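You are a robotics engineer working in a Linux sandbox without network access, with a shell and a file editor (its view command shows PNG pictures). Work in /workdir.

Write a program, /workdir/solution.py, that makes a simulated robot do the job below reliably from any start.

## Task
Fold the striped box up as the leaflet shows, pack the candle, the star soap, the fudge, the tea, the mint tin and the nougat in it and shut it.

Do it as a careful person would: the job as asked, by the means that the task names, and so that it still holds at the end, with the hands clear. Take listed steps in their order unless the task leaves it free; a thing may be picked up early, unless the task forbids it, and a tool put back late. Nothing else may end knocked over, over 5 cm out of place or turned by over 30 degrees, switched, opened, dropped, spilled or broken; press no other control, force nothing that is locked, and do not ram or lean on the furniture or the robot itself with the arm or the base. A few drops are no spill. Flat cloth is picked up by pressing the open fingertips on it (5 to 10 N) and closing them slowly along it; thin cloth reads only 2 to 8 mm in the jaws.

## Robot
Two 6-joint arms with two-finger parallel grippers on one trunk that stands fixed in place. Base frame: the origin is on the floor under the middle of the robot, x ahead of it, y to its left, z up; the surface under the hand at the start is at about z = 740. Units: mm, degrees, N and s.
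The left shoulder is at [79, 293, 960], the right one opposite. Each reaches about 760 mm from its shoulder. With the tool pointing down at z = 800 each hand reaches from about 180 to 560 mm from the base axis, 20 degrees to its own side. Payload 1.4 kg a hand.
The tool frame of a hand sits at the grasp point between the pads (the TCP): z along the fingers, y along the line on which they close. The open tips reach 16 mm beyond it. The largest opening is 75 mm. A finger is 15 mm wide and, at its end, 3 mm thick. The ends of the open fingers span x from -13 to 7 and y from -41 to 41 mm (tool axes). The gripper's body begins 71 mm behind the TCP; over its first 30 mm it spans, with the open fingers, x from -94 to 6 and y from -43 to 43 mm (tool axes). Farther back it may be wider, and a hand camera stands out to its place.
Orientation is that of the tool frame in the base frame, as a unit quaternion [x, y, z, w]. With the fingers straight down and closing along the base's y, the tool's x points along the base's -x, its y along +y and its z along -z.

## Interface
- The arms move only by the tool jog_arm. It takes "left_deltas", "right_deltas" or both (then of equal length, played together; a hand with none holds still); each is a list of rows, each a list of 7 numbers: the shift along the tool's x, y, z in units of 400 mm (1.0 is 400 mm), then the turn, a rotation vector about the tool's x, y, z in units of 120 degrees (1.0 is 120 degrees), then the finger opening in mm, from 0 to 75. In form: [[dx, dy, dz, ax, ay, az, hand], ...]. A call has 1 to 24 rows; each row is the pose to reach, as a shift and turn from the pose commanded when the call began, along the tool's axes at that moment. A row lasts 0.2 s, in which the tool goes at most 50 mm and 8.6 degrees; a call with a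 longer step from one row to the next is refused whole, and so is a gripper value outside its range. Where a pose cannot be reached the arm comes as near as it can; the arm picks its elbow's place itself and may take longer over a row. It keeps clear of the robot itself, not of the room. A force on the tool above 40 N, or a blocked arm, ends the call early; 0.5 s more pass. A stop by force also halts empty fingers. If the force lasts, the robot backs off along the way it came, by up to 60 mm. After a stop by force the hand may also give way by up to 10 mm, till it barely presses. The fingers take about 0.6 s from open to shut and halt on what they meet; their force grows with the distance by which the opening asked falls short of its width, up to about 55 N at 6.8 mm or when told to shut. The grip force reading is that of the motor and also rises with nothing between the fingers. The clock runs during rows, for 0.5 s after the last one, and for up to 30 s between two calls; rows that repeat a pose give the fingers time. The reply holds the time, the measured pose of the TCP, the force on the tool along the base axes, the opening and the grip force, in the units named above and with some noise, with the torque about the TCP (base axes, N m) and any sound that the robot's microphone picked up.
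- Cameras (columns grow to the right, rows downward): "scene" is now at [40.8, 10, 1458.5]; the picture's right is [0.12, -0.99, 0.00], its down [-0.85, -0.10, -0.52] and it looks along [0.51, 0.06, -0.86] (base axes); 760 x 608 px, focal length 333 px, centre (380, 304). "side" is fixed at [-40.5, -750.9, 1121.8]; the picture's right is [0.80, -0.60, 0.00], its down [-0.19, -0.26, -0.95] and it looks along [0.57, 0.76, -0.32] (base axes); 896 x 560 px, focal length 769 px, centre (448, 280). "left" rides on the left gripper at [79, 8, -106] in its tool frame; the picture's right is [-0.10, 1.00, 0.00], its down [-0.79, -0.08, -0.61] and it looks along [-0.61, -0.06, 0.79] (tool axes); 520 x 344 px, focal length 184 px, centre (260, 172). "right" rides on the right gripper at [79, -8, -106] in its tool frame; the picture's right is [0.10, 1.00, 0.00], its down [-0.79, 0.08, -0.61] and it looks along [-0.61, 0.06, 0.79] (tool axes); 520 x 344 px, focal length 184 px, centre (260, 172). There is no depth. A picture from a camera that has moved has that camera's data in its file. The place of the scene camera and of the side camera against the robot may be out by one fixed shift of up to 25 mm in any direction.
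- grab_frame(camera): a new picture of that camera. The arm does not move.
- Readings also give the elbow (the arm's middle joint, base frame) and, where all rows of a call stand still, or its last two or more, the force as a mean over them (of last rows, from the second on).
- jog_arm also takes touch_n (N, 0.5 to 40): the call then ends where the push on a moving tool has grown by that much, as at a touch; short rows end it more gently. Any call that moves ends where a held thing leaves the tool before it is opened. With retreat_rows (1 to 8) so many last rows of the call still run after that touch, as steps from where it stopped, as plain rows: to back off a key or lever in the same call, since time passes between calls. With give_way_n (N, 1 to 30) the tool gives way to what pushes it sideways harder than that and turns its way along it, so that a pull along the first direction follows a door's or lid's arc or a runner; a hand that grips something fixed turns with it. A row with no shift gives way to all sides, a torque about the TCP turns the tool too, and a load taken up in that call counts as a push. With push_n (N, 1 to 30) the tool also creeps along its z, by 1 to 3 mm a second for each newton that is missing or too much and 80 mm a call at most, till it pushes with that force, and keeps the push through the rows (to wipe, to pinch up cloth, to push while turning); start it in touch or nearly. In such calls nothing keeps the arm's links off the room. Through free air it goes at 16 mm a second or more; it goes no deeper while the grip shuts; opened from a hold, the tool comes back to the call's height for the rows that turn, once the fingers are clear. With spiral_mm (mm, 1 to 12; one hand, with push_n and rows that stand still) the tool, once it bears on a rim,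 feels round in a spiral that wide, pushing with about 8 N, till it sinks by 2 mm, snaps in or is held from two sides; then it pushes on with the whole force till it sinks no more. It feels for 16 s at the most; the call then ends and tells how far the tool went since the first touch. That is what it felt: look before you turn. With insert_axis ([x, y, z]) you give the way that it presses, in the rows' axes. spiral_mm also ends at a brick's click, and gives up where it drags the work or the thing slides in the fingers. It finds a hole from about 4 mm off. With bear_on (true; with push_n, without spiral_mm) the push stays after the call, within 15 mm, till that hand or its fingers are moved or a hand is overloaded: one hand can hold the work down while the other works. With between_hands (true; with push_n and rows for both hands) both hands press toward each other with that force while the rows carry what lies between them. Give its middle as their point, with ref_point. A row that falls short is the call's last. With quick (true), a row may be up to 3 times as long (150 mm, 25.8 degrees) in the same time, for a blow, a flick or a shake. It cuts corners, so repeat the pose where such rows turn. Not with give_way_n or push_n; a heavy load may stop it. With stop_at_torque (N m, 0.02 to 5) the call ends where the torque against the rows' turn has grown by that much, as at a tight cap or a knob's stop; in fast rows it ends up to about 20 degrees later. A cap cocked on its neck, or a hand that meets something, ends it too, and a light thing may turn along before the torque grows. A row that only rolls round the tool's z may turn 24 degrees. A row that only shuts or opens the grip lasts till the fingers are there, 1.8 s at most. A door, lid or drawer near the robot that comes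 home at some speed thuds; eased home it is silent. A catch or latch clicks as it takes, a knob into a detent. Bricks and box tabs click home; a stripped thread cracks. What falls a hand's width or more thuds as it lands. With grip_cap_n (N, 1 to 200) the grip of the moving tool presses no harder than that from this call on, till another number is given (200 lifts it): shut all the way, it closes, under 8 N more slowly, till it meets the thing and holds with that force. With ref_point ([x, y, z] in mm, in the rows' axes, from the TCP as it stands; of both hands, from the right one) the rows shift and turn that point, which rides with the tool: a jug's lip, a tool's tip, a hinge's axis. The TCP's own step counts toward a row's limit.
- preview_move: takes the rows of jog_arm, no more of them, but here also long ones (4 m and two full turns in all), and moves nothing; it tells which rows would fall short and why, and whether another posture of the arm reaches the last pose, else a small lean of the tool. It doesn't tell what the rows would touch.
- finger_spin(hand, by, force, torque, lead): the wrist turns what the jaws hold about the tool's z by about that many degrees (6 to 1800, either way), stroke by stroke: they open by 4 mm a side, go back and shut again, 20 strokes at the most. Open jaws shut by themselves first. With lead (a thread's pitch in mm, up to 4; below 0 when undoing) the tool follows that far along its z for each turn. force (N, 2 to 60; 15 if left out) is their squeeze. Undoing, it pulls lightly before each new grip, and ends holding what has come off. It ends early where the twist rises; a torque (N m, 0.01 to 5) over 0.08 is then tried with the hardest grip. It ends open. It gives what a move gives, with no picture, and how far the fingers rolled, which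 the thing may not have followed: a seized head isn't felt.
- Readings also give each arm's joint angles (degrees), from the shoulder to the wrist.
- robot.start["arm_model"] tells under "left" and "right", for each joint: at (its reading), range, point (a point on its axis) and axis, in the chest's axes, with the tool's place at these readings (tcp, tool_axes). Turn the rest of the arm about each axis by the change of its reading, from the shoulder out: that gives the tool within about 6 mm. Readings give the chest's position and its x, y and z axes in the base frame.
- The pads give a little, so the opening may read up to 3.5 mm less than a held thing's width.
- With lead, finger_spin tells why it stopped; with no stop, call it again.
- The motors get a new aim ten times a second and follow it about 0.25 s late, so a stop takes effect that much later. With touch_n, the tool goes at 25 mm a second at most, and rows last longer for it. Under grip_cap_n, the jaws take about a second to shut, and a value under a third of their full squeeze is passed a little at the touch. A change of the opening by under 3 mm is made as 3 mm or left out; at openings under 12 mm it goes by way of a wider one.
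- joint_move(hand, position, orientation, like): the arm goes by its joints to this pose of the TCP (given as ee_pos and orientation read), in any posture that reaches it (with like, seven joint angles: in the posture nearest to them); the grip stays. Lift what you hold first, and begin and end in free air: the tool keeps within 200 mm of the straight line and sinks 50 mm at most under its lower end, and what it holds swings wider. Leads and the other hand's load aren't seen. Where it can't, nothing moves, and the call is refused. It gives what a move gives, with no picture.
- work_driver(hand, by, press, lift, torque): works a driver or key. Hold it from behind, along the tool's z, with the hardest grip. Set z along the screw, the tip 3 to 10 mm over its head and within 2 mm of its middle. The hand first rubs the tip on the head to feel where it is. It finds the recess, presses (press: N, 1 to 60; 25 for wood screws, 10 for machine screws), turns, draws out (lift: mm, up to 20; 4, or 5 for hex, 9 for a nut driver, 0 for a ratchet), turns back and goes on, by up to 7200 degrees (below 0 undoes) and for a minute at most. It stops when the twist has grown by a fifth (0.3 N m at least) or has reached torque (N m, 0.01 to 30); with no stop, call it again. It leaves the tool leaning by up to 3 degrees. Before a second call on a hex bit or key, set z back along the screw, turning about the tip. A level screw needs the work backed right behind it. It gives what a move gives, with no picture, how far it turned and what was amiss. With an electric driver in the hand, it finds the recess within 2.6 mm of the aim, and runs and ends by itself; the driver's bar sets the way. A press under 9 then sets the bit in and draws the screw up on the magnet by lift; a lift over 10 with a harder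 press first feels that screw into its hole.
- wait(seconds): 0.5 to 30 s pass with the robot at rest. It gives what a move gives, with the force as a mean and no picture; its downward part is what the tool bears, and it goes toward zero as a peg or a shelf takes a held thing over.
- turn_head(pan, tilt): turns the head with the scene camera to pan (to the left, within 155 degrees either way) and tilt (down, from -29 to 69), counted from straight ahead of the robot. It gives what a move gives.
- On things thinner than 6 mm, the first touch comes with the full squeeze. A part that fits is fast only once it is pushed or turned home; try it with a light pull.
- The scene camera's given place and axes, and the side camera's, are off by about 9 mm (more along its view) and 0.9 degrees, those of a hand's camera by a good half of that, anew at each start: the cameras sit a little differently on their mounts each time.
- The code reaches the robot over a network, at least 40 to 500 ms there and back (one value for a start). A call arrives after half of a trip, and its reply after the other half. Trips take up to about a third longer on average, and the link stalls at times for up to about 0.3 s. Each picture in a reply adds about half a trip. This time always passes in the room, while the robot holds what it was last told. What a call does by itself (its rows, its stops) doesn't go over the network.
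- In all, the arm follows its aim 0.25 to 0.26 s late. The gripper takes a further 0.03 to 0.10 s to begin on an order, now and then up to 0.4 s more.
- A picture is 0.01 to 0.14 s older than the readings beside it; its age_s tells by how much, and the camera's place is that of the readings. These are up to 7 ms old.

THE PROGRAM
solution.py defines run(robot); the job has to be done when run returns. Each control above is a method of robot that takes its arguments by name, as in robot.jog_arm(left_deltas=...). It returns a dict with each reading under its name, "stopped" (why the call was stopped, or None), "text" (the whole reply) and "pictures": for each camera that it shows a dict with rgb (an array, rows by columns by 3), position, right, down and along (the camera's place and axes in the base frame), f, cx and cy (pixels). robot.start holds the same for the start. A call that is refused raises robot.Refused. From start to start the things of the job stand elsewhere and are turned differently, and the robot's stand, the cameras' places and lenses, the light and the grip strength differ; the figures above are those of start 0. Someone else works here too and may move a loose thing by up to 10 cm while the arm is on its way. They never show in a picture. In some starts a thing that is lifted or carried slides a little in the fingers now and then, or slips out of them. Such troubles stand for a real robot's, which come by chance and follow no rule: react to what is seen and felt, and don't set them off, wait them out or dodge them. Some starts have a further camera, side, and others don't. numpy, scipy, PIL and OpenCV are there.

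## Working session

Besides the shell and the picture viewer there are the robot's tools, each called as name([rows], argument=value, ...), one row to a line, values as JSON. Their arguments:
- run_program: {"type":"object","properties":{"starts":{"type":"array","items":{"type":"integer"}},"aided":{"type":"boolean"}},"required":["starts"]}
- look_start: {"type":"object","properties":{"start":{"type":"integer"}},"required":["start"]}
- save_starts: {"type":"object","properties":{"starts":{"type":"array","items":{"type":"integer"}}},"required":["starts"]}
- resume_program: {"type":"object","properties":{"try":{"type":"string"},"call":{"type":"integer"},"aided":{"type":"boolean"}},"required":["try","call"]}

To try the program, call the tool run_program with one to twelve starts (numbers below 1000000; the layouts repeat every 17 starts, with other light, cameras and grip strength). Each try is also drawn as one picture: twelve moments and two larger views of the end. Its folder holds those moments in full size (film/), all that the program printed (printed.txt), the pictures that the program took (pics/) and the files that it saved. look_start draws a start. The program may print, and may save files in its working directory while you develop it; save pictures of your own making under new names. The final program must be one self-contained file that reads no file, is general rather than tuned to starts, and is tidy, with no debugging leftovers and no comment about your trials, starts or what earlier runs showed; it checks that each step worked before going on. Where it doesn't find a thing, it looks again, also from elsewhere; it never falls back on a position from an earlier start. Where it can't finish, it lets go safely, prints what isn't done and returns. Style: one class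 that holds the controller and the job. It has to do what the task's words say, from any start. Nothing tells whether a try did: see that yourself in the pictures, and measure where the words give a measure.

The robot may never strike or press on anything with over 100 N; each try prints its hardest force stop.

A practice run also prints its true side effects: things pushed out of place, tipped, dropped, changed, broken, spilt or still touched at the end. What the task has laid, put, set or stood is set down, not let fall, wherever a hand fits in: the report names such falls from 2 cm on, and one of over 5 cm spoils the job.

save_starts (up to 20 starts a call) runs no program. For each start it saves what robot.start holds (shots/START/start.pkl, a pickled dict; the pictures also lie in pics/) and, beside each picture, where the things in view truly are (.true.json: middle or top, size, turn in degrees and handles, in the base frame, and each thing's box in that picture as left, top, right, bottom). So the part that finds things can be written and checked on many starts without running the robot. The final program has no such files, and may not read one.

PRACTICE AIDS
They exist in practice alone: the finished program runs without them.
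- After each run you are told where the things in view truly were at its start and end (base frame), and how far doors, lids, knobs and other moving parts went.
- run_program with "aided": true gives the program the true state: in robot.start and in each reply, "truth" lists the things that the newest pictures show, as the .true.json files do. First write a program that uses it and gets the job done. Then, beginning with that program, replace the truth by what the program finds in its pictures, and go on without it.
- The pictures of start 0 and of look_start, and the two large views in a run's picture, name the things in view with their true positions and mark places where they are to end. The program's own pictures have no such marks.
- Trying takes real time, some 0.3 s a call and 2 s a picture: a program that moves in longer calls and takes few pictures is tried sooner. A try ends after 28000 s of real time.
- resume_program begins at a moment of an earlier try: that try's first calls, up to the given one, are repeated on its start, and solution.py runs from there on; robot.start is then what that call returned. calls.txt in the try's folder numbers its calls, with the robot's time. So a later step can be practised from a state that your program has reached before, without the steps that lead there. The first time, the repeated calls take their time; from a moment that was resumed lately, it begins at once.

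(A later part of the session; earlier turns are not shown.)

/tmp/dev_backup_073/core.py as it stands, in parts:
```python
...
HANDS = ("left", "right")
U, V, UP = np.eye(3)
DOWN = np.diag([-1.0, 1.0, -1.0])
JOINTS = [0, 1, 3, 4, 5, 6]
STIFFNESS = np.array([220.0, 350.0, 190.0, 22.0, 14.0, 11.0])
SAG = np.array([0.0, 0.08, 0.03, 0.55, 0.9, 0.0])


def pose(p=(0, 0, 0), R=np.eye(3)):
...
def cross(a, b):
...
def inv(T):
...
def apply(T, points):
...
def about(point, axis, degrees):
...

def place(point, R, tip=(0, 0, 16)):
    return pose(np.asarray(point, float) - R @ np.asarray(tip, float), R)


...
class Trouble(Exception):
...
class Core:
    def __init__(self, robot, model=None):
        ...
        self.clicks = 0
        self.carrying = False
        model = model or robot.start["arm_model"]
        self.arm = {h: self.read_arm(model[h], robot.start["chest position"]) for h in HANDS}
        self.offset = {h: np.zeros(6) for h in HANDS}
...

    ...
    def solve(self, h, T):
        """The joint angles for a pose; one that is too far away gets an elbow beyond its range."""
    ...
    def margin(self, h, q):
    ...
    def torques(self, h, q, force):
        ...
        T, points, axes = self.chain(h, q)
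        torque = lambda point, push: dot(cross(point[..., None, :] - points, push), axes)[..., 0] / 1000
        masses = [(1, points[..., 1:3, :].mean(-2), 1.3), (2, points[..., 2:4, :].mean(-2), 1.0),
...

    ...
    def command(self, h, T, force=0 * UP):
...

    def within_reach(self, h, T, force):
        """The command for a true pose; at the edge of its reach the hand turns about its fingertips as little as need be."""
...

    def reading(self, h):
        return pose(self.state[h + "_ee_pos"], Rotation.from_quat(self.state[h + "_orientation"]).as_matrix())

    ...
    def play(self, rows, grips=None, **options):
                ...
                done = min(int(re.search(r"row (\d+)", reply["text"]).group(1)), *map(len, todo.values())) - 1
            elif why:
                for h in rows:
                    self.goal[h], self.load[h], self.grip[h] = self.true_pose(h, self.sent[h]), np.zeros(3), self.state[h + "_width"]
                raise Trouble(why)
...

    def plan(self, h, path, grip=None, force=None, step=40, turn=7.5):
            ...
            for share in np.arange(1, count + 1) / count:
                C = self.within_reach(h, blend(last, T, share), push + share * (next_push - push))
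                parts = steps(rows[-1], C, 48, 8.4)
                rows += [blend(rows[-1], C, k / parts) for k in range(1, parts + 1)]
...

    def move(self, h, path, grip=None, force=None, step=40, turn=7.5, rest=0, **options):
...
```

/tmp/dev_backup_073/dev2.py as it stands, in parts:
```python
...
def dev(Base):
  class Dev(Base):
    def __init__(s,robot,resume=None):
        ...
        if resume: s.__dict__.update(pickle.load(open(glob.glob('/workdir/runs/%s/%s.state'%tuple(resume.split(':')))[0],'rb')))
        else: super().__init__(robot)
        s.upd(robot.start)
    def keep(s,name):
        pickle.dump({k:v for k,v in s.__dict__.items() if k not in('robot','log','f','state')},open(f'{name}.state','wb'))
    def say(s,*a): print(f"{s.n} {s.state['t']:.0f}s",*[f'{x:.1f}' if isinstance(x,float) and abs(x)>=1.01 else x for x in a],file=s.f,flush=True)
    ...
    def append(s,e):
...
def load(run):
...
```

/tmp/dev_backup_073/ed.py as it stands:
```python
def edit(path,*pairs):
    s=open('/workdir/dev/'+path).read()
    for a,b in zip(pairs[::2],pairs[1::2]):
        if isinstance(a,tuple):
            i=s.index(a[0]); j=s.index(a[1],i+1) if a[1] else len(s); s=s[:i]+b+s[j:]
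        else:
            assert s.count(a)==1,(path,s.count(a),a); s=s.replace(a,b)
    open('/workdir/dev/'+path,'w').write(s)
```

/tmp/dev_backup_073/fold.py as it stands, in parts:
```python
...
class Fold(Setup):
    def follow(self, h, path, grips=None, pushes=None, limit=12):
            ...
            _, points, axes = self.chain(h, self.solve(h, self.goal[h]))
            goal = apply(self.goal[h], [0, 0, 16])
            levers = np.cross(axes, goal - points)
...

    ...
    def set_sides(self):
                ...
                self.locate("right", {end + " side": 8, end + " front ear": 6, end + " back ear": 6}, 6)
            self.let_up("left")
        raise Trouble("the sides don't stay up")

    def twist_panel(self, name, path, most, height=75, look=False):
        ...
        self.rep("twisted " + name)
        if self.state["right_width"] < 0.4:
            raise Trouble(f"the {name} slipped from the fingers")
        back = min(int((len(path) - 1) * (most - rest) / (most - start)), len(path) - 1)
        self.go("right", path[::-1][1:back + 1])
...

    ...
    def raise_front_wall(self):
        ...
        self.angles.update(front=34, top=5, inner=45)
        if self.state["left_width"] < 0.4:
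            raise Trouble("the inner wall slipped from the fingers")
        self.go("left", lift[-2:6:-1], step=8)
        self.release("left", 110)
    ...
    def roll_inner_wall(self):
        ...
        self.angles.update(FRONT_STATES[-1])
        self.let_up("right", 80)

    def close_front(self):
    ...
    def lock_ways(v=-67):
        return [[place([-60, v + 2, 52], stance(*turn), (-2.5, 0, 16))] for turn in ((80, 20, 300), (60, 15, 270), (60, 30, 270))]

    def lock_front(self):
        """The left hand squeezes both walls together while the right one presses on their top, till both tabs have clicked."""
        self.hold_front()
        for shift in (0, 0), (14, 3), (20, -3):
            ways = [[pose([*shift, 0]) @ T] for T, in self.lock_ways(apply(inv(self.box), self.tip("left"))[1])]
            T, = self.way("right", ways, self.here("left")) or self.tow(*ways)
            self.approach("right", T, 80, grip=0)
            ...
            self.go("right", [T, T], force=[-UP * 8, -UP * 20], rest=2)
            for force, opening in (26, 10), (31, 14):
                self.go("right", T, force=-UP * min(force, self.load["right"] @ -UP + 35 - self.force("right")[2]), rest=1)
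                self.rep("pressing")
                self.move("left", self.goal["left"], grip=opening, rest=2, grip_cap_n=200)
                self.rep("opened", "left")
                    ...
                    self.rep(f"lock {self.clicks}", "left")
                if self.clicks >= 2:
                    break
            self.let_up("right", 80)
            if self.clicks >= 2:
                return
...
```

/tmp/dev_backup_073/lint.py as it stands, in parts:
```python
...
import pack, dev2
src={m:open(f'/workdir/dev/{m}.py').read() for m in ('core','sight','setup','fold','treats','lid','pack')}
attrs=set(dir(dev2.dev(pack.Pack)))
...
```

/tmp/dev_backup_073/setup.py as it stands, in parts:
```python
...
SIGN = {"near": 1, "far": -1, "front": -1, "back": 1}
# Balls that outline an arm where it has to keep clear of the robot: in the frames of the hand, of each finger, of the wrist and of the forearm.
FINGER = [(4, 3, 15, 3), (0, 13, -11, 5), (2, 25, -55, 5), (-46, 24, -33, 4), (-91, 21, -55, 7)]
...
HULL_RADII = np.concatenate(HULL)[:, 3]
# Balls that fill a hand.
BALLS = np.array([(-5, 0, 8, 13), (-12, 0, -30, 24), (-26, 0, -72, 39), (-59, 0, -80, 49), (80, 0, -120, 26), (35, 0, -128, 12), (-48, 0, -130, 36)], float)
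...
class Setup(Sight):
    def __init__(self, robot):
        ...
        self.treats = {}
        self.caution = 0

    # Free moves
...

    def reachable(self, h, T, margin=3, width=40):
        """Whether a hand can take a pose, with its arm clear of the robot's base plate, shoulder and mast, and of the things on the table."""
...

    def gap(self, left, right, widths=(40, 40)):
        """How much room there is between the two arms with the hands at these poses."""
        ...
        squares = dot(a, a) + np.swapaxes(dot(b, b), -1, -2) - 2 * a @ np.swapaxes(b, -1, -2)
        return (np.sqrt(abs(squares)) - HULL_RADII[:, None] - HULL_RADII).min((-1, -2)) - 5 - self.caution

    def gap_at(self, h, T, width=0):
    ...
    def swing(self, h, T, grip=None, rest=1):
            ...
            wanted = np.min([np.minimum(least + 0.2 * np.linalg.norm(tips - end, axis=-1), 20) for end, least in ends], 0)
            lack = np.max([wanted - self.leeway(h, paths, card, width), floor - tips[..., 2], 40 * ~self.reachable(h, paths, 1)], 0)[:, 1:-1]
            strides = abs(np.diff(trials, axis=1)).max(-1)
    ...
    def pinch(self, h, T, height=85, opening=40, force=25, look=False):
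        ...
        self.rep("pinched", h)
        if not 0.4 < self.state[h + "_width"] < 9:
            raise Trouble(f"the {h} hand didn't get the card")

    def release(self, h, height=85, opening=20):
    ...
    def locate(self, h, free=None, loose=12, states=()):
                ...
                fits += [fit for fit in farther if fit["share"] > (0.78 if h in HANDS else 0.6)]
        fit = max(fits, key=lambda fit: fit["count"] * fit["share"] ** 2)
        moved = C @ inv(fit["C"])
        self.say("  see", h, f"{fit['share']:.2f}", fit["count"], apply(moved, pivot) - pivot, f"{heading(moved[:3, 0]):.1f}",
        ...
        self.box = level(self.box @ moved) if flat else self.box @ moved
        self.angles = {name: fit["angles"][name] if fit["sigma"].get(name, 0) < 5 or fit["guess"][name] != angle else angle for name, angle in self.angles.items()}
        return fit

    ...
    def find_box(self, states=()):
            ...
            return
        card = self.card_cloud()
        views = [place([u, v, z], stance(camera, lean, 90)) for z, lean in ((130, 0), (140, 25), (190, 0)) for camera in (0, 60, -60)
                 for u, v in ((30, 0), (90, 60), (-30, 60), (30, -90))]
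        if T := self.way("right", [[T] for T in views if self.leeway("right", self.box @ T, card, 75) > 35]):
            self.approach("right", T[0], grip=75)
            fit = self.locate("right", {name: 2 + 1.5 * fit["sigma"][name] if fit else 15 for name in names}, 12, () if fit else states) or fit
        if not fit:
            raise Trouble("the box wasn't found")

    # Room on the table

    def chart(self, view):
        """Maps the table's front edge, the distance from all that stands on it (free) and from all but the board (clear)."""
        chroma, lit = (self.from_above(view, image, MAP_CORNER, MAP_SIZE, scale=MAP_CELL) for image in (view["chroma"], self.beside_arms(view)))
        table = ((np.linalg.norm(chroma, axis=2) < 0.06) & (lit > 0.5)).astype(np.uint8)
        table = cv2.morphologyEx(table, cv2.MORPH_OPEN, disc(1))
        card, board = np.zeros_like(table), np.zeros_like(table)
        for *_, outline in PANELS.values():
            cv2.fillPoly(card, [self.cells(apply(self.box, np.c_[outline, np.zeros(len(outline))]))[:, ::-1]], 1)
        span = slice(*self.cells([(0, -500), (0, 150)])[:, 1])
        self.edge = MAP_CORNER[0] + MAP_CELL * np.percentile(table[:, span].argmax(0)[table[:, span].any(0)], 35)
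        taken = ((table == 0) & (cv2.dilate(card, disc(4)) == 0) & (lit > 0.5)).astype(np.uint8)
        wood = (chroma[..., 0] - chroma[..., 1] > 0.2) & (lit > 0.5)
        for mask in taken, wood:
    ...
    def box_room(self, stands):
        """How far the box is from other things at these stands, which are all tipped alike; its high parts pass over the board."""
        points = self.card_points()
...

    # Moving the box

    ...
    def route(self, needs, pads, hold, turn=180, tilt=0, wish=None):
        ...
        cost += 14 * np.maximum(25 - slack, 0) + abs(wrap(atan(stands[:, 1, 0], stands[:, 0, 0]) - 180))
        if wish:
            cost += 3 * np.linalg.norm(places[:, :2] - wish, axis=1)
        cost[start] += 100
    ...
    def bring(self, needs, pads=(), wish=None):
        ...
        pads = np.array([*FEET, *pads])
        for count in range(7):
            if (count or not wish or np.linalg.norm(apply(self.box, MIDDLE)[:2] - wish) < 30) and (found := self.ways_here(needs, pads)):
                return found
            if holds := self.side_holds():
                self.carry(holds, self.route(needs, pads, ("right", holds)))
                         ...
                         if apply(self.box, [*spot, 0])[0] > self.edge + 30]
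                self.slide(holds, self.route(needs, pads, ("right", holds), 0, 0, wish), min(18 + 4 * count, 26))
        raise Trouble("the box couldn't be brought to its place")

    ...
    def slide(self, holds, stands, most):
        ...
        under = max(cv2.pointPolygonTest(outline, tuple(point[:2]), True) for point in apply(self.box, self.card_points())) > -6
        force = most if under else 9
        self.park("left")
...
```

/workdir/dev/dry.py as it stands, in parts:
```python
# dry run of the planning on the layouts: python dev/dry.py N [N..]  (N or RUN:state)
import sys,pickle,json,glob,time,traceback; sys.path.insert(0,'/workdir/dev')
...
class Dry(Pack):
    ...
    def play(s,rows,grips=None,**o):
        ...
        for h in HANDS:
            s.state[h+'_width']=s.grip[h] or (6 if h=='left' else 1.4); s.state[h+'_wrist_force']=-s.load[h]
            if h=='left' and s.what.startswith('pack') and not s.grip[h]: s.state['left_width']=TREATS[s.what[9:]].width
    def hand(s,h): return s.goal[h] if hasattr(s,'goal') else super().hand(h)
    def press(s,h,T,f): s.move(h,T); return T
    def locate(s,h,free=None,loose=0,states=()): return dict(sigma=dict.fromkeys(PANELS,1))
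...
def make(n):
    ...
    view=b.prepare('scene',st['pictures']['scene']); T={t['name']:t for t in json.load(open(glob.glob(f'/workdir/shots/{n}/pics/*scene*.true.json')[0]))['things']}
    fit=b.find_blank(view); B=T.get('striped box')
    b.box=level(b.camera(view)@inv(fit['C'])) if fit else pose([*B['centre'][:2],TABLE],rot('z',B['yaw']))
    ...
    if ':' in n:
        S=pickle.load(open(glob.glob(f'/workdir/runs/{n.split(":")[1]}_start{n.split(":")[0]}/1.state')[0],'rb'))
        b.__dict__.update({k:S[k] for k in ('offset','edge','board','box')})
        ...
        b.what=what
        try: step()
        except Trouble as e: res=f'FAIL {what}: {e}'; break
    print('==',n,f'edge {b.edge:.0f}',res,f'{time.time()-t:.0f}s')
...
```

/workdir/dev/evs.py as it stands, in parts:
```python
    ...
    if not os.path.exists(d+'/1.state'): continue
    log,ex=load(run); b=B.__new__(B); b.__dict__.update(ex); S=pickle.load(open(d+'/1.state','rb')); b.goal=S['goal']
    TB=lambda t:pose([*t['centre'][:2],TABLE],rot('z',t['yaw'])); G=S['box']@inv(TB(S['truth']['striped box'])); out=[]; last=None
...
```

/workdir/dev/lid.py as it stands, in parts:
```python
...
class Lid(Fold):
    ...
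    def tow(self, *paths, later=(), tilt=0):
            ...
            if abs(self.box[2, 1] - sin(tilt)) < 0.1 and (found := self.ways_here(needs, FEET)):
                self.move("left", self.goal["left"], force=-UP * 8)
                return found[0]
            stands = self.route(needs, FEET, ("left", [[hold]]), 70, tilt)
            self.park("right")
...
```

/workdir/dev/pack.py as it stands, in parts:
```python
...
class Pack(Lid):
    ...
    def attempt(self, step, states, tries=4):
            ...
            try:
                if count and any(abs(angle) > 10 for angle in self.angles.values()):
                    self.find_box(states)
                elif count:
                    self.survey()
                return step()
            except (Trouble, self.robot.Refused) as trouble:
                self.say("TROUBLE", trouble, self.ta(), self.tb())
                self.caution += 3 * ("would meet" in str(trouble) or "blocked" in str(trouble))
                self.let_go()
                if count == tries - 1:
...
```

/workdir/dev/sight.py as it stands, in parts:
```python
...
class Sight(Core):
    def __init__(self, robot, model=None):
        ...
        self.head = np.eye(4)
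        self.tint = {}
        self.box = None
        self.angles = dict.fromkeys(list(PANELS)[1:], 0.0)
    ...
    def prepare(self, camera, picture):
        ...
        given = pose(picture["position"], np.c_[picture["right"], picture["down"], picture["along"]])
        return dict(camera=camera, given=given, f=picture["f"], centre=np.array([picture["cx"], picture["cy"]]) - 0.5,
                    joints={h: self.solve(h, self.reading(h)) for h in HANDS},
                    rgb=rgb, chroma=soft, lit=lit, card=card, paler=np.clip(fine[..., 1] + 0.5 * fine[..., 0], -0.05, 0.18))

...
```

```bash
cd /workdir; cat runs/07[013]*/log.txt | grep -E " (pinched|twisted|lifted|upright|gripped|put|squeezed)" | sed -E 's/^[0-9]+ [0-9]+s //; s/ tip.* w ([0-9.]+) ([0-9.e-]+).*/|\1|\2/' | python -c "
import sys,collections,numpy as np
D=collections.defaultdict(list)
for l in sys.stdin:
    k,w,f=l.strip().split('|'); D[k.split()[0]].append((float(w),float(f)))
for k,v in D.items():
    v=np.array(v); print(k,len(v),'low force:',sorted([tuple(x) for x in v.tolist() if x[1]<9 and x[0]>0])[:30])
"; f() { sed -E 's/ +/ /g; s/\[ /[/g; s/ (n|f)(fe|s|be|w)=[-0-9]+//g; s/ (front|top|inner|flap|back|lid)=[-0-9]+//g' | cut -c1-${1:-150}; }; for s in 19 26 30; do sed -n '/DONE pack the fudge/,/DONE pack the mint/p' runs/073_start$s/log.txt | f; echo; done
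```

```text
528 1285s DONE pack the fudge [404 -81 0 y176 t0]
534 1296s see scene 0.88 180 [-0.3 -0.1 0. ] -0.2 back 17>17~1(20)
536 1306s gripped tea tip [-12. -265.1 15.2] e [1. -0.1 0.5] F [0. 0. 0.] w 0.0 0.0 [404 -81 0 y176 t0]
536 1306s TROUBLE the tea wasn't gripped [404 -81 0 y176 t0]
545 1319s see scene 0.91 186 [-0. 0.1 0. ] -0.2
549 1324s see scene 0.87 180 [0.2 0.1 -0. ] -0.0 back 17>18~1(20)
551 1333s gripped tea tip [-29. -186.5 15.8] e [0.1 -1.4 1. ] F [1. -0. 1.] w 37.7 14.7 [404 -81 0 y176 t0]
554 1340s put tip [-43.6 -21.9 9.5] e [-0.6 1.6 1.8] F [-1. -1. 1.] w 37.7 14.5 [404 -81 0 y176 t0]
557 1344s lies tea [-42.6 -22. 11. ] 0 [404 -81 0 y176 t0]
557 1344s DONE pack the tea [404 -81 0 y176 t0]
563 1355s see scene 0.86 197 [-0.2 -0.3 -0. ] 0.1 back 18>18~1(20)
565 1364s gripped mint tin tip [-110.5 -310.3 16.6] e [0.4 0.1 1.8] F [-0. -0. 1.] w 38.6 15.7 [404 -81 0 y176 t0]
568 1371s put tip [43.7 -25.1 13.1] e [0.7 -1.6 5.4] F [3. -4. 12.] w 38.4 14.0 [404 -81 0 y176 t0]
571 1376s lies mint tin [44.8 -24.9 10. ] 0 [404 -81 0 y176 t0]
571 1376s TROUBLE the mint tin isn't in the box [404 -81 0 y176 t0]
579 1389s see scene 0.91 189 [0.6 0. -0.1] 0.2
580 1389s DONE pack the mint tin [404 -81 0 y176 t0]

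640 1287s DONE pack the fudge [402 -52 0 y174 t0]
646 1296s see scene 0.92 204 [-0. 0.3 -0.1] -0.0 back 13>13~1(11)
648 1305s gripped tea tip [18. -225. 14.6] e [0.2 -0.4 -0.1] F [1. -0. 1.] w 0.0 18.3 [402 -52 0 y174 t0]
648 1305s TROUBLE the tea wasn't gripped [402 -52 0 y174 t0]
657 1319s see scene 0.91 197 [0.2 -0.3 -0. ] 0.1
661 1325s see scene 0.92 199 [-0.3 -0.3 -0.1] -0.0 back 13>13~1(11)
663 1332s gripped tea tip [87.5 -169.5 14.9] e [-0.1 0. 0.1] F [0. 0. 0.] w 37.8 9.6 [402 -52 0 y174 t0]
666 1339s put tip [-42.1 -22.6 9.4] e [0.9 0.9 1.7] F [1. -1. 2.] w 37.8 9.9 [402 -52 0 y174 t0]
669 1342s lies tea [-42.5 -26.6 11. ] 0 [402 -52 0 y174 t0]
669 1342s DONE pack the tea [402 -52 0 y174 t0]
675 1351s see scene 0.91 197 [-0.1 0.3 -0.2] -0.1 back 13>13~1(11)
677 1358s gripped mint tin tip [-75.6 -172.1 15.4] e [0.1 0.5 0.7] F [0. -0. 1.] w 38.9 16.0 [402 -52 0 y174 t0]
680 1365s put tip [42.6 -24. 9.4] e [-0.4 -0.5 1.7] F [0. -0. 4.] w 38.9 15.8 [402 -52 0 y174 t0]
683 1368s lies mint tin [42.2 -28.7 10. ] 0 [402 -52 0 y174 t0]
683 1368s DONE pack the mint tin [402 -52 0 y174 t0]

579 1205s DONE pack the fudge [358 -57 0 y-180 t0]
585 1214s see scene 0.89 208 [0.2 0.1 0.1] 0.1 back 20>20~1(22)
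587 1223s gripped tea tip [42.3 -302.6 15.1] e [0.9 -0.4 0.3] F [-0. -0. 0.] w 0.0 19.6 [358 -57 0 y-180 t0]
587 1223s TROUBLE the tea wasn't gripped [358 -57 0 y-180 t0]
596 1237s see scene 0.95 256 [0.1 -0. 0.1] -0.1
600 1242s see scene 0.90 210 [0.1 -0. 0. ] 0.1 back 20>20~1(22)
602 1249s gripped tea tip [66.2 -361. 14.7] e [0.6 0.3 -0. ] F [-0. -0. 0.] w 37.6 15.2 [358 -57 0 y-180 t0]
606 1260s put tip [-43.3 -24.7 10.1] e [-0.3 -1.2 2.3] F [0. -1. 1.] w 37.6 15.8 [358 -57 0 y-180 t0]
609 1264s lies tea [-43. -25. 11.] 0 [358 -57 0 y-180 t0]
609 1264s DONE pack the tea [358 -57 0 y-180 t0]
615 1274s see scene 0.94 218 [0.3 -0.2 0. ] 0.2 back 20>20~1(22)
617 1282s gripped mint tin tip [130.4 -254.2 15.7] e [0.7 -0.5 0.9] F [-0. 0. -0.] w 39.0 16.0 [358 -57 0 y-180 t0]
620 1288s put tip [43.7 -23.5 9.4] e [0.7 -0. 1.7] F [1. 1. 1.] w 39.0 15.8 [358 -57 0 y-180 t0]
623 1291s lies mint tin [45. -26. 10.] 0 [358 -57 0 y-180 t0]
623 1291s DONE pack the mint tin [358 -57 0 y-180 t0]
Traceback (most recent call last):
  File "<string>", line 5, in <module>
    k,w,f=l.strip().split('|'); D[k.split()[0]].append((float(w),float(f)))
    ^^^^^
ValueError: not enough values to unpack (expected 3, got 1)
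```

```bash
cd /workdir; cat runs/07[013]*/log.txt | grep -E "^[0-9]+ [0-9]+s (pinched|twisted|lifted|upright|gripped|put|squeezed).* tip " | sed -E 's/^[0-9]+ [0-9]+s //; s/ tip.* w ([0-9.]+) ([0-9.e-]+).*/|\1|\2/' | python -c "
import sys,collections,numpy as np
D=collections.defaultdict(list)
for l in sys.stdin:
    k,w,f=l.strip().split('|'); D[k.split()[0]].append((float(w),float(f)))
for k,v in D.items():
    v=np.array(v); print(k,len(v),'low force:',sorted([tuple(x) for x in v.tolist() if x[1]<9 and x[0]>0])[:30])
"; grep -h -E "leant|passed its limit" runs/073*/log.txt | cut -c1-150;  f() { sed -E 's/ +/ /g; s/\[ /[/g; s/ (n|f)(fe|be|w)=[-0-9]+//g; s/ (front|top|inner|flap|back|lid)=[-0-9]+//g' | cut -c1-${1:-150}; }; sed -n '1,12p' runs/073_start17/log.txt | f;  grep -B3 -A2 "passed its limit" runs/073_start{19,28}/log.txt -h | f; grep -B3 -A3 leant runs/073_start30/log.txt | f
```

```text
pinched 342 low force: [(0.8, 0.0)]
twisted 124 low force: [(0.8, 0.0)]
lifted 22 low force: []
squeezed 35 low force: [(6.2, 8.2), (6.3, 6.4), (6.3, 8.9), (6.4, 7.4), (6.8, 7.0), (7.8, 7.8), (10.1, 6.7), (10.3, 6.6)]
upright 16 low force: []
gripped 89 low force: [(26.3, 8.7)]
put 84 low force: []
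33 80s    # ['stopped in row 4 (right hand): the force on the tool passed its limit at 40 N (the readings are from after the stop); the commanded pose
35 82s TROUBLE stopped in row 4 (right hand): the force on the tool passed its limit at 40 N (the readings are from after the stop); the commanded pos
103 321s    # ['stopped in row 5 (right hand): the force on the tool passed its limit at 40 N (the readings are from after the stop); the commanded po
268 501s    # ['stopped in row 8 (right hand): the force on the tool passed its limit at 44 N (the readings are from after the stop); the commanded po
93 265s    # ['stopped in row 5 (right hand): the force on the tool passed its limit at 40 N (the readings are from after the stop); the commanded pos
474 1052s    # ['stopped in row 3 (right hand): the force on the tool passed its limit at 49 N (the readings are from after the stop) (hand on the oth
476 1054s TROUBLE stopped in row 3 (right hand): the force on the tool passed its limit at 49 N (the readings are from after the stop) (hand on the ot
203 467s    # ['the right forearm leant on something, up to 12 N']
21 56s calibrated 3 of 6 [-0. -0.4] [0. 0. 0. 0. 0. 0.] [0.5 -1. 0.1 0.5 3.8 2.2]
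21 56s route [501.6 -199.8] 168.1 [401.6 -289.8] 168.1 n 215 slack 30.0 toll 144.5 19
24 65s pin [424.4 185.9 749. ] [array([-5.4, -3.3, 0. ]), array([-2.9, -2.5, 0. ])]
27 69s pinned tip [162.3 -297.3 3.6] e [1.3 2.9 -2.5] F [1. -1. 6.] w 0.0 42.1 [513 -133 0 y169 t0]
31 77s sliding tip [-2.3 79.4 -1.2] e [3.9 0.1 -2.7] F [-1. -10. 19.] w 0.0 39.8 [513 -157 0 y168 t0]
32 78s sliding tip [-5.4 106.4 -1.1] e [6.9 -2.3 -2.8] F [2. -8. 17.] w 0.0 40.2 [511 -183 0 y168 t0]
33 80s # ['stopped in row 4 (right hand): the force on the tool passed its limit at 40 N (the readings are from after the stop); the commanded pose is
35 82s TROUBLE stopped in row 4 (right hand): the force on the tool passed its limit at 40 N (the readings are from after the stop); the commanded pos
62 173s calibrated 6 of 6 [-0.1 -0. ] [2.6 -0.7 1.7 4.1 1.1 1.2] [3.2 -1.4 0.5 0.6 3.8 2.2]
62 173s route [479.6 -246.1] 167.7 [389.6 -276.1] 167.7 n 248 slack 28.3 toll 45.7 12
65 181s pin [398.2 202.4 749. ] [array([-3.8, 4. , 0. ]), array([-4.4, 3.7, 0. ])]
68 185s pinned tip [184.6 -364.3 5.1] e [2.1 1.8 -1.9] F [0. -0. 10.] w 0.0 39.3 [500 -200 0 y166 t0]
86 290s see right 0.99 95 [5.4 -3.2 0.4] 0.8 fs 11>16~3(16)
94 306s stroke 16 None tip [-98.3 -3.1 17.6] e [-2.7 -3.1 -2.9] F [0. -0. 12.] w 46.8 1.1 fs=56 [423 -187 0 y166 t0]
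98 312s see right 0.99 89 [10.1 -1.2 0.2] 0.9 fs 28>26~3(26)
103 321s # ['stopped in row 5 (right hand): the force on the tool passed its limit at 40 N (the readings are from after the stop); the commanded pose 
109 329s see right 1.00 86 [8. 3.4 0. ] 0.4 fs 38>30~3(28)
117 345s stroke 30 130 tip [-74.8 -4. 6.6] e [1. -4. -2.6] F [-0. -0. 12.] w 17.6 0.0 fs=128 [416 -186 0 y167 t0]
--
75 238s see right 0.99 89 [1.3 -0.2 -0.2] 1.1 fs 10>13~3(15)
83 251s stroke 13 None tip [-95.1 -4.8 18.4] e [1.5 -4.8 -3. ] F [3. -1. 13.] w 47.7 0.6 fs=51 [377 -204 0 y-147 t0]
87 256s see right 0.99 80 [11.1 -1.4 -0.2] 1.3 fs 25>17~3(18)
93 265s # ['stopped in row 5 (right hand): the force on the tool passed its limit at 40 N (the readings are from after the stop); the commanded pose i
99 271s see right 0.99 81 [7.9 -1.8 -0.4] 1.2 fs 29>24~3(25)
107 283s stroke 24 None tip [-92.5 -3.8 18.9] e [-1.4 -3.8 -0.2] F [4. -1. 15.] w 41.8 8.5 fs=68 [362 -216 0 y-145 t0]
196 447s stroke 17 None tip [101.7 -0.5 18.5] e [6.8 -0.5 0. ] F [2. 0. 10.] w 46.5 3.6 ns=63 fs=66 [381 -161 0 y179 t0]
200 451s see right 0.94 97 [-7.5 0.9 0.5] -0.3 ns 29>24~3(24)
200 451s route [379.5 -207.4] -179.1 [359.5 -197.4] -179.1 n 5349 slack 20.0 toll 27.0 3
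203 467s # ['the right forearm leant on something, up to 12 N']
204 470s pinched tip [-99.9 -4. 35.9] e [-0.4 -0.5 1.2] F [0. 0. 0.] w 1.3 24.0 ns=24 fs=76 [384 -160 0 y180 t0]
209 476s see right 0.99 130 [0.3 6.4 -0. ] 0.5
212 484s see right 0.99 107 [-2.9 -7.7 0.7] -0.1 ns 25>26~3(24)
```

```bash
cd /workdir; cat > /tmp/b2.py <<'EOF_PY'
import sys; sys.path.insert(0,'/workdir/dev')
from dev2 import *
from pack import *
import json
log,ex=load('073_start30'); b=Pack.__new__(Pack); b.__dict__.update(ex)
for e in log:
    if e['n'] in (202,203,204):
        b.state=e['state']; q=b.solve('right',b.reading('right')); B=b.hull('right',q,40)
        print(e['n'],q,b.state['right_elbow']); print(np.c_[B,HULL_RADII][[9,12,23,24,25,26,27,28,29,30,31]].round())
        print(b.room((B-0.5*(B[...,2:]-TABLE)*U)[:,None],b.clear,HULL_RADII[:,None]).round())
for n in range(17):
    T={t['name']:t for t in json.load(open(glob.glob(f'/workdir/shots/{n}/pics/*scene*.true.json')[0]))['things']}
    if n in (0,13): print(n,T.get('folding leaflet'))
EOF_PY
python /tmp/b2.py | tail -18
```

```text
 [ 514. -194. 1041.   40.]
 [ 472. -204. 1059.   31.]]
[  9.  87.   5.  92.  11.  90.  65. 100.  56.  80.  76.  67.  41.   6.   1.  -1. -16.  12.  57.  71.  96.  83.  88.  49. -37.  15. -26.  42.  57.  34.  89. 149. 215. 271. 311.]
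204 [ 13.   61.4  56.   76.7  88.8 101.1] [305.1, -242.9, 1086.0]
[[ 511.  -52.  907.    7.]
 [ 522. -195.  937.   28.]
 [ 524. -193.  959.   29.]
 [ 594. -176.  931.   31.]
 [ 557. -185.  957.   30.]
 [ 601. -175.  959.   29.]
 [ 545. -188. 1024.   48.]
 [ 557. -163. 1028.   27.]
 [ 563. -197. 1015.   32.]
 [ 514. -195. 1040.   40.]
 [ 472. -204. 1058.   31.]]
[  9.  87.   8.  92.  11.  93.  65. 100.  56.  80.  76.  66.  41.   9.   1.  -1. -16.  12.  57.  71.  96.  83.  88.  49. -37.  12. -26.  42.  54.  34.  89. 149. 215. 271. 311.]
0 None
13 None
```

View /workdir/runs/073_start30/film.png

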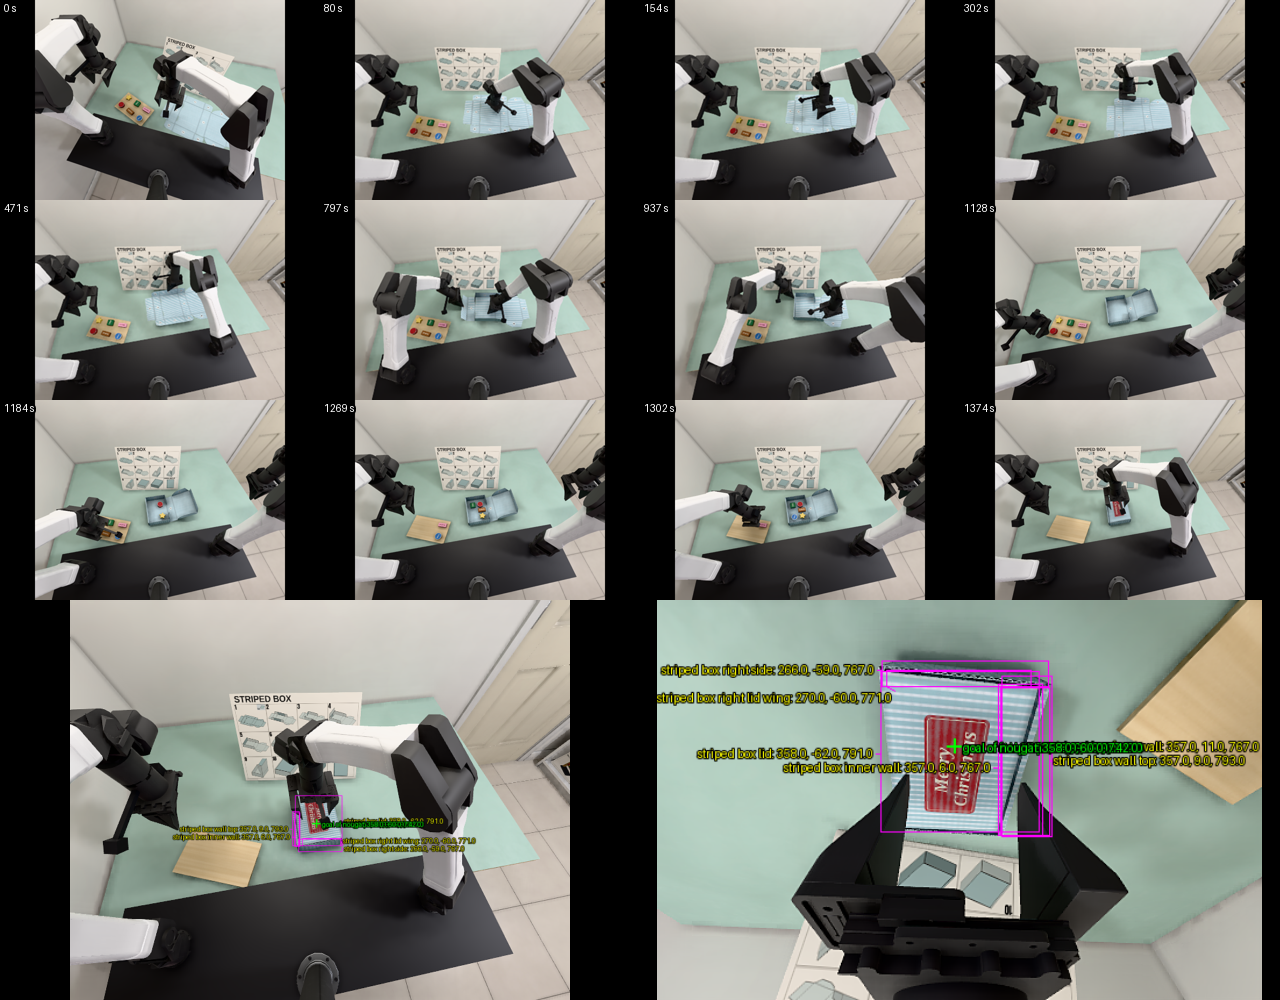

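```bash
cd /workdir; cat > /tmp/b3.py <<'EOF_PY'
import sys; sys.path.insert(0,'/workdir/dev')
from dev2 import *
from pack import *
for d in sorted(glob.glob('/workdir/runs/073*')):
    fs=sorted(glob.glob(d+'/*.state'),key=lambda f:int(f.split('/')[-1][:-6])); S=pickle.load(open(fs[-1],'rb')); t=S['truth'].get('folding leaflet')
    if not t: continue
    b=Pack.__new__(Pack); b.__dict__.update(S)
    n=towards(t['yaw']+90); c=np.array(t['centre']); line=c+np.arange(-200,100)[:,None]*n
    r=b.room(line[:,None],b.clear); print(d[-7:],t['centre'],t['yaw'],t.get('size'),t.get('tilt'),'foot at',np.argmax(r<0)-200, 'edge',S['edge'])
print(t)
EOF_PY
python /tmp/b3.py
```

```text
start23 [708.0, -281.0, 873.0] -95.0 [420.0, 193.0, 265.0] 0 foot at -103 edge 213.0
start26 [683.0, -119.0, 873.0] -90.0 [420.0, 193.0, 265.0] 0 foot at -99 edge 213.0
start29 [704.0, -119.0, 873.0] -91.0 [420.0, 193.0, 265.0] 0 foot at -111 edge 201.0
start30 [637.0, -48.0, 873.0] -98.0 [420.0, 193.0, 265.0] 0 foot at -120 edge 180.0
start32 [606.0, -130.0, 873.0] -78.0 [420.0, 193.0, 265.0] 0 foot at -93 edge 189.0
start33 [674.0, -173.0, 873.0] -104.0 [420.0, 193.0, 265.0] 0 foot at -93 edge 192.0
{'name': 'folding leaflet', 'centre': [674.0, -173.0, 873.0], 'size': [420.0, 193.0, 265.0], 'yaw': -104.0, 'tilt': 0, 'foot_top_z': [740.0, 1005.0]}
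```

```bash
cd /workdir; export OMP_NUM_THREADS=1
python - <<'EOF_PY'
import sys; sys.path.insert(0,'dev')
from ed import edit
edit('core.py',
'cross(point[..., None, :] - points, push), axes)','cross(point[..., None, :] - points, push[..., None, :]), axes)',
('    def within_reach(','    def reading('),'''    def within_reach(self, h, T, force, width):
        """The command for a true pose; at the edge of its reach, or close to the robot, the hand turns about its fingertips as little as need be."""
        for turns, room in ([0], 3), (range(2, 13, 2), 3), (range(0, 31, 2), -np.inf):
            C, q = self.command(h, np.array([about(apply(T, TIP), axis, turn) @ T for turn in turns for axis in (U, V, UP, -U, -V, -UP)]), force)
            good = (self.margin(h, q) > 0.5) & (self.body_gap(self.hull(h, q, width), HULL_RADII) > room + self.caution["body"])
            if good.any():
                return C[good.argmax()]
        raise Trouble(f"the {h} hand can't reach {T[:3, 3].round()}")

''',
'push + share * (next_push - push))\n','push + share * (next_push - push), max(width, next_width))\n',
'DOWN = np.diag','TIP = np.array([0.0, 0.0, 16.0])\nDOWN = np.diag',
'def place(point, R, tip=(0, 0, 16)):','def place(point, R, tip=TIP):',
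'''            elif why:
''','''            elif why:
                self.caution = {part: extra + 3 * (part in why) for part, extra in self.caution.items()}
''',
'        self.carrying = False\n','        self.carrying = False\n        self.caution = {"body": 0, "other arm": 0}\n')
s=open('dev/setup.py').read()
i=s.index('# Balls that outline an arm'); j=s.index('# Balls that fill a hand')
hull=s[i:j]; open('dev/setup.py','w').write(s[:i]+s[j:])
edit('core.py','SAG = np.array([0.0, 0.08, 0.03, 0.55, 0.9, 0.0])\n','SAG = np.array([0.0, 0.08, 0.03, 0.55, 0.9, 0.0])\n'+hull)
edit('setup.py','        self.caution = 0\n','',
('    def reachable(','    def gap('),'''    def body_gap(self, points, radii=0):
        """How far the nearest of the points, or of balls round them, is from the robot's base plate and shoulders."""
        plate = np.linalg.norm(np.maximum(points[..., ::2] - (164, 868), 0), axis=-1)
        shoulder = np.linalg.norm(abs(points) - self.arm["left"]["base"] - UP * np.minimum(points[..., 2:] - 960, 17), axis=-1) - 65
        return (np.minimum(plate, shoulder) - radii).min(-1)

    def reachable(self, h, T, margin=3, width=75):
        """Whether a hand can take a pose, and press if that is on the table, with its arm clear of the robot and of the leaning leaflet."""
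        C, q = self.command(h, T, -20 * UP * (apply(T, TIP)[..., 2:] < TABLE + 5))
        balls = self.hull(h, q, width)
        mast = np.linalg.norm(apply(C, self.arm[h]["wrist"])[..., :2], axis=-1)
        room = self.room(balls - 0.5 * (balls[..., 2:] - TABLE) * U, self.clear, HULL_RADII)
        return (self.margin(h, q) > margin) & (self.body_gap(balls, HULL_RADII) > margin + 2 + self.caution["body"]) & (mast > 180) & (room > margin - 3)

''',
'- 5 - self.caution\n','- 5 - self.caution["other arm"]\n',
'40 * ~self.reachable(h, paths, 1)','40 * ~self.reachable(h, paths, 1, max(self.grip[h], width))',
'''        if not 0.4 < self.state[h + "_width"] < 9:
            raise Trouble(f"the {h} hand didn't get the card")
''','''        self.check_card(h)

    def check_card(self, h):
        if not 0.4 < self.state[h + "_width"] < 9 or self.state[h + "_grasp_force"] < 4:
            raise Trouble(f"the {h} hand has no hold on the card")
''',
'''        fit = max(fits, key=lambda fit: fit["count"] * fit["share"] ** 2)
''','''        fit = max(fits, key=lambda fit: fit["count"] * fit["share"] ** 2 + 3 * (fit["guess"] is self.angles))
''',
'''        self.angles = {name: fit["angles"][name] if fit["sigma"].get(name, 0) < 5 or fit["guess"][name] != angle else angle for name, angle in self.angles.items()}
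''','''        self.angles = {name: fit["angles" if fit["sigma"].get(name, 0) < 5 else "guess"][name] for name in self.angles}
''',
('        card = self.card_cloud()\n        views =','    # Room on the table'),'''        card = self.card_cloud()
        views = [place([u, v, z], stance(camera, lean, 90)) for z, lean in ((130, 0), (140, 25), (190, 0)) for camera in (0, 60, -60, 130, -130)
                 for u, v in ((30, 0), (90, 60), (-30, 60), (30, -90))]
        views = [T for T in views if self.leeway("right", self.box @ T, card, 75) > 35 and self.way("right", [[T]])]
        if views:
            self.approach("right", max(views, key=lambda T: self.shown(T, states or [{}])), grip=75)
            doubts = {name: 2 + 1.5 * fit["sigma"][name] if fit else 15 for name in names}
            fit = self.locate("right", doubts, 12, [state for state in states if min(map(doubts.get, state)) > 9]) or fit
        if not fit:
            raise Trouble("the box wasn't found")

    def shown(self, T, states):
        """How much of the card's outline the right hand's camera sees from a pose, over its fingers; the states' panels count most."""
        outlines = [self.silhouette(self.optics["right"], T @ self.mount["right"], self.angles | state) for state in states]
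        return sum((np.isin(names, list(state)) + 0.1) @ (pixels[:, 1] < 200) for state, (names, _, pixels, *_) in zip(states, outlines))

    def find_again(self, states=()):
        if any(abs(angle) > 10 for angle in self.angles.values()):
            self.find_box(states)
        else:
            self.survey()

''',
('        """How far the box is from other things at these stands','    # Moving the box'),'''        """How far the box is from other things and from the robot at these stands, which are all tipped alike.

        Its high parts pass over the board, and its flat ones under the robot's base plate."""
        points = self.card_points()
        height = apply(stands[0], points)[:, 2] - TABLE
        low, high = height < 38, height > min(15, height.max() - 1e-3)
        return np.concatenate([np.min([self.room(moved[:, low], self.free), self.room(moved, self.clear), self.body_gap(moved[:, high] + 4 * U) + 999 * (height.max() < 15)], 0)
                               for part in np.array_split(stands, len(stands) // 2000 + 1) for moved in [apply(part, points)]])

''',
('        for count in range(7):\n            if (count or not wish','                return found\n'),'''        for count in range(7):
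            if (count > 2 or wish is None or np.linalg.norm(apply(self.box, MIDDLE)[:2] - wish) < 25) and (found := self.ways_here(needs, pads)):
''',
'''                self.slide(holds, self.route(needs, pads, ("right", holds), 0, 0, wish), min(18 + 4 * count, 26))
''','''                stands = self.route(needs, pads, ("right", holds), 0, 0, wish)
                self.slide(holds, stands, min(18 + 4 * count, 26))
                wish = apply(stands[-1], MIDDLE)[:2]
''',
'        if wish:\n','        if wish is not None:\n',
'force = most if under else 9','force = most if under else 14',
'''            self.let_up("left")
        self.survey()
''','''            self.let_up("left")
        self.find_again()
''')
edit('sight.py','        self.tint = {}\n','        self.tint, self.optics = {}, {}\n',
'''        return dict(camera=camera, given=given, f=picture["f"], centre=np.array([picture["cx"], picture["cy"]]) - 0.5,
                    joints={h: self.solve(h, self.reading(h)) for h in HANDS},
''','''        self.optics[camera] = dict(camera=camera, f=picture["f"], centre=np.array([picture["cx"], picture["cy"]]) - 0.5)
        return dict(self.optics[camera], given=given, joints={h: self.solve(h, self.reading(h)) for h in HANDS},
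''')
edit('fold.py','''        if self.state["right_width"] < 0.4:
            raise Trouble(f"the {name} slipped from the fingers")
''','''        self.check_card("right")
''','''        if self.state["left_width"] < 0.4:
            raise Trouble("the inner wall slipped from the fingers")
''','''        self.check_card("left")
''',
'place([-60, v + 2, 52]','place([-60, v - 2, 52]',
'''        for shift in (0, 0), (14, 3), (20, -3):
            ways = [[pose([*shift, 0]) @ T] for T, in self.lock_ways(apply(inv(self.box), self.tip("left"))[1])]
''','''        for shift in 0, -3, 2:
            ways = self.lock_ways((apply(inv(self.box), self.tip("left"))[1] - 67.5) / 2 + shift)
''',
'''            for force, opening in (26, 10), (31, 14):
''','''            for force, opening in (26, 10), (31, 14):
                if self.clicks >= 2 or self.tip("right")[2] < TABLE + 40:
                    break
''','''                if self.clicks >= 2:
                    break
            self.let_up("right", 80)
''','''            self.let_up("right", 80)
''')
edit('lid.py','''        if self.state["right_width"] < 0.4:
            raise Trouble("the lid slipped from the fingers")
''','''        self.check_card("right")
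''','''        self.hold_front()
        for _ in range(3):
''','''        self.hold_front()
        grip = apply(inv(self.box), self.tip("left"))
        for _ in range(3):
''','''                self.move("left", self.goal["left"], force=-UP * 8)
''','''                self.move("left", self.goal["left"], force=-UP * 8)
                self.box = pose((self.tip("left") - apply(self.box, grip)) * [1, 1, 0]) @ self.box
''')
edit('pack.py','        self.caution = 0\n','        self.caution = dict.fromkeys(self.caution, 0)\n',
'''                if count and any(abs(angle) > 10 for angle in self.angles.values()):
                    self.find_box(states)
                elif count:
                    self.survey()
''','''                if count:
                    self.find_again(states)
''','''                self.caution += 3 * ("would meet" in str(trouble) or "blocked" in str(trouble))
''','')
import re
for m in 'core','sight','setup','fold','lid','pack':
    s=open(f'dev/{m}.py').read(); s=s.replace(', [0, 0, 16])',', TIP)'); open(f'dev/{m}.py','w').write(s)
s=open('dev/dry.py').read()
s=s.replace("s.state[h+'_wrist_force']=-s.load[h]","s.state[h+'_wrist_force']=-s.load[h]; s.state[h+'_grasp_force']=20")
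s=s.replace("    fit=b.find_blank(view)","    b.prepare('right',st['pictures']['right']); fit=b.find_blank(view)")
s=s.replace("        try: step()\n","        try: b.caution=dict.fromkeys(b.caution,0); step()\n")
s=s.replace("    def press(s,h,T,f)","    def find_box(s,states=()): s.survey()\n    def press(s,h,T,f)")
open('dev/dry.py','w').write(s)
s=open('dev/dev2.py').read()
s=s.replace("        else: super().__init__(robot)\n","        else: super().__init__(robot)\n        s.caution={'body':0,'other arm':0}\n        if not hasattr(s,'optics'): s.optics={}\n")
open('dev/dev2.py','w').write(s)
s=open('dev/evs.py').read(); s=s.replace("b.goal=S['goal']","b.goal=S['goal']; b.optics={}"); open('dev/evs.py','w').write(s)
EOF_PY
grep -n "0, 0, 16" dev/{core,sight,setup,fold,lid,pack,treats}.py | cut -c1-140; python dev/lint.py | grep -v top
sed -i 's/{n.split(":")\[1\]}_start{n.split(":")\[0\]}/{n.split(":")[1]}_start{n.split(":")[0]}/; s/b=make(n.split(.:.)\[0\])/b=make(int(n.split(":")[0])%17)/' dev/dry.py
(python dev/dry.py 33:073 32:073 23:073 27:073 > /tmp/a.txt 2>&1 & python dev/dry.py 30:073 5:071 19:073 8:071 > /tmp/b.txt 2>&1; wait); cat /tmp/a.txt /tmp/b.txt | cut -c1-500
```

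```text
pack unused attempt
pack unused agenda
== 33:073 edge 192 ok 48s
   fnbe 353,-231,178 s25 t1 | rbw 363,-201,158 s25 t1 | cnw 400,-160,148 s18 t1 | cfw 288,-151,138 s25 t1 | cf 338,-151,168 s15 t21
== 32:073 edge 189 FAIL crease the near wing: there is no place for the box where the hands can work on it 49s
   pw 332,-304,174 s28 t1 | rns 392,-324,194 s27 t1 | rfw 312,-274,164 s25 t1 | raliw 312,-274,144 s25 t1 | fnbe 332,-274,184 s30 t1 | rbw 332,-214,154 s15 t1
== 23:073 edge 213 ok 46s
   rns 383,-295,176 s25 t1 | rfw 343,-255,166 s27 t1 | cnw 389,-174,146 s18 t1 | cfw 348,-156,136 s27 t2 | cf 388,-206,156 s25 t15 | sbd 348,-166,166 s14 t1
== 27:073 edge 195 ok 41s
   rfw 377,-245,182 s27 t1 | cnw 385,-206,142 s18 t1 | cfw 354,-167,132 s25 t1 | cf 364,-167,162 s25 t15 | sbd 404,-107,182 s25 t1
== 30:073 edge 180 ok 63s
   pw 304,-227,169 s30 t1 | rns 364,-227,179 s18 t1 | raliw 364,-227,169 s15 t1 | fnbe 344,-227,179 s25 t1 | rbw 354,-197,159 s15 t1 | cnw 358,-125,159 s15 t1 | cfw 326,-106,139 s25 t1 | cf 356,-56,189 s10 t21
== 5:071 edge 312 ok 53s
   pw 455,-274,209 s28 t1 | rns 415,-264,129 s25 t1 | ssu 415,-244,179 s25 t1 | cnw 393,-195,139 s18 t1 | cfw 391,-66,139 s25 t1 | cf 401,-206,159 s27 t1 | sbd 411,-86,179 s25 t1
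== 19:073 edge 312 ok 57s
   pw 401,-251,164 s30 t1 | rns 421,-251,134 s25 t1 | ssu 421,-251,184 s25 t1 | rfw 421,-211,184 s25 t1 | cnw 408,-181,144 s18 t1 | cfw 387,-133,134 s21 t1 | cf 387,-203,154 s18 t1 | sbd 407,-153,184 s15 t1
== 8:071 edge 321 ok 54s
   pw 392,-287,148 s20 t1 | rns 412,-277,128 s25 t1 | ssu 442,-287,188 s25 t1 | rfw 422,-227,178 s18 t1 | cnw 428,-206,148 s15 t1 | cfw 387,-167,138 s14 t1 | cf 407,-217,158 s25 t1 | sbd 397,-167,178 s10 t1
```

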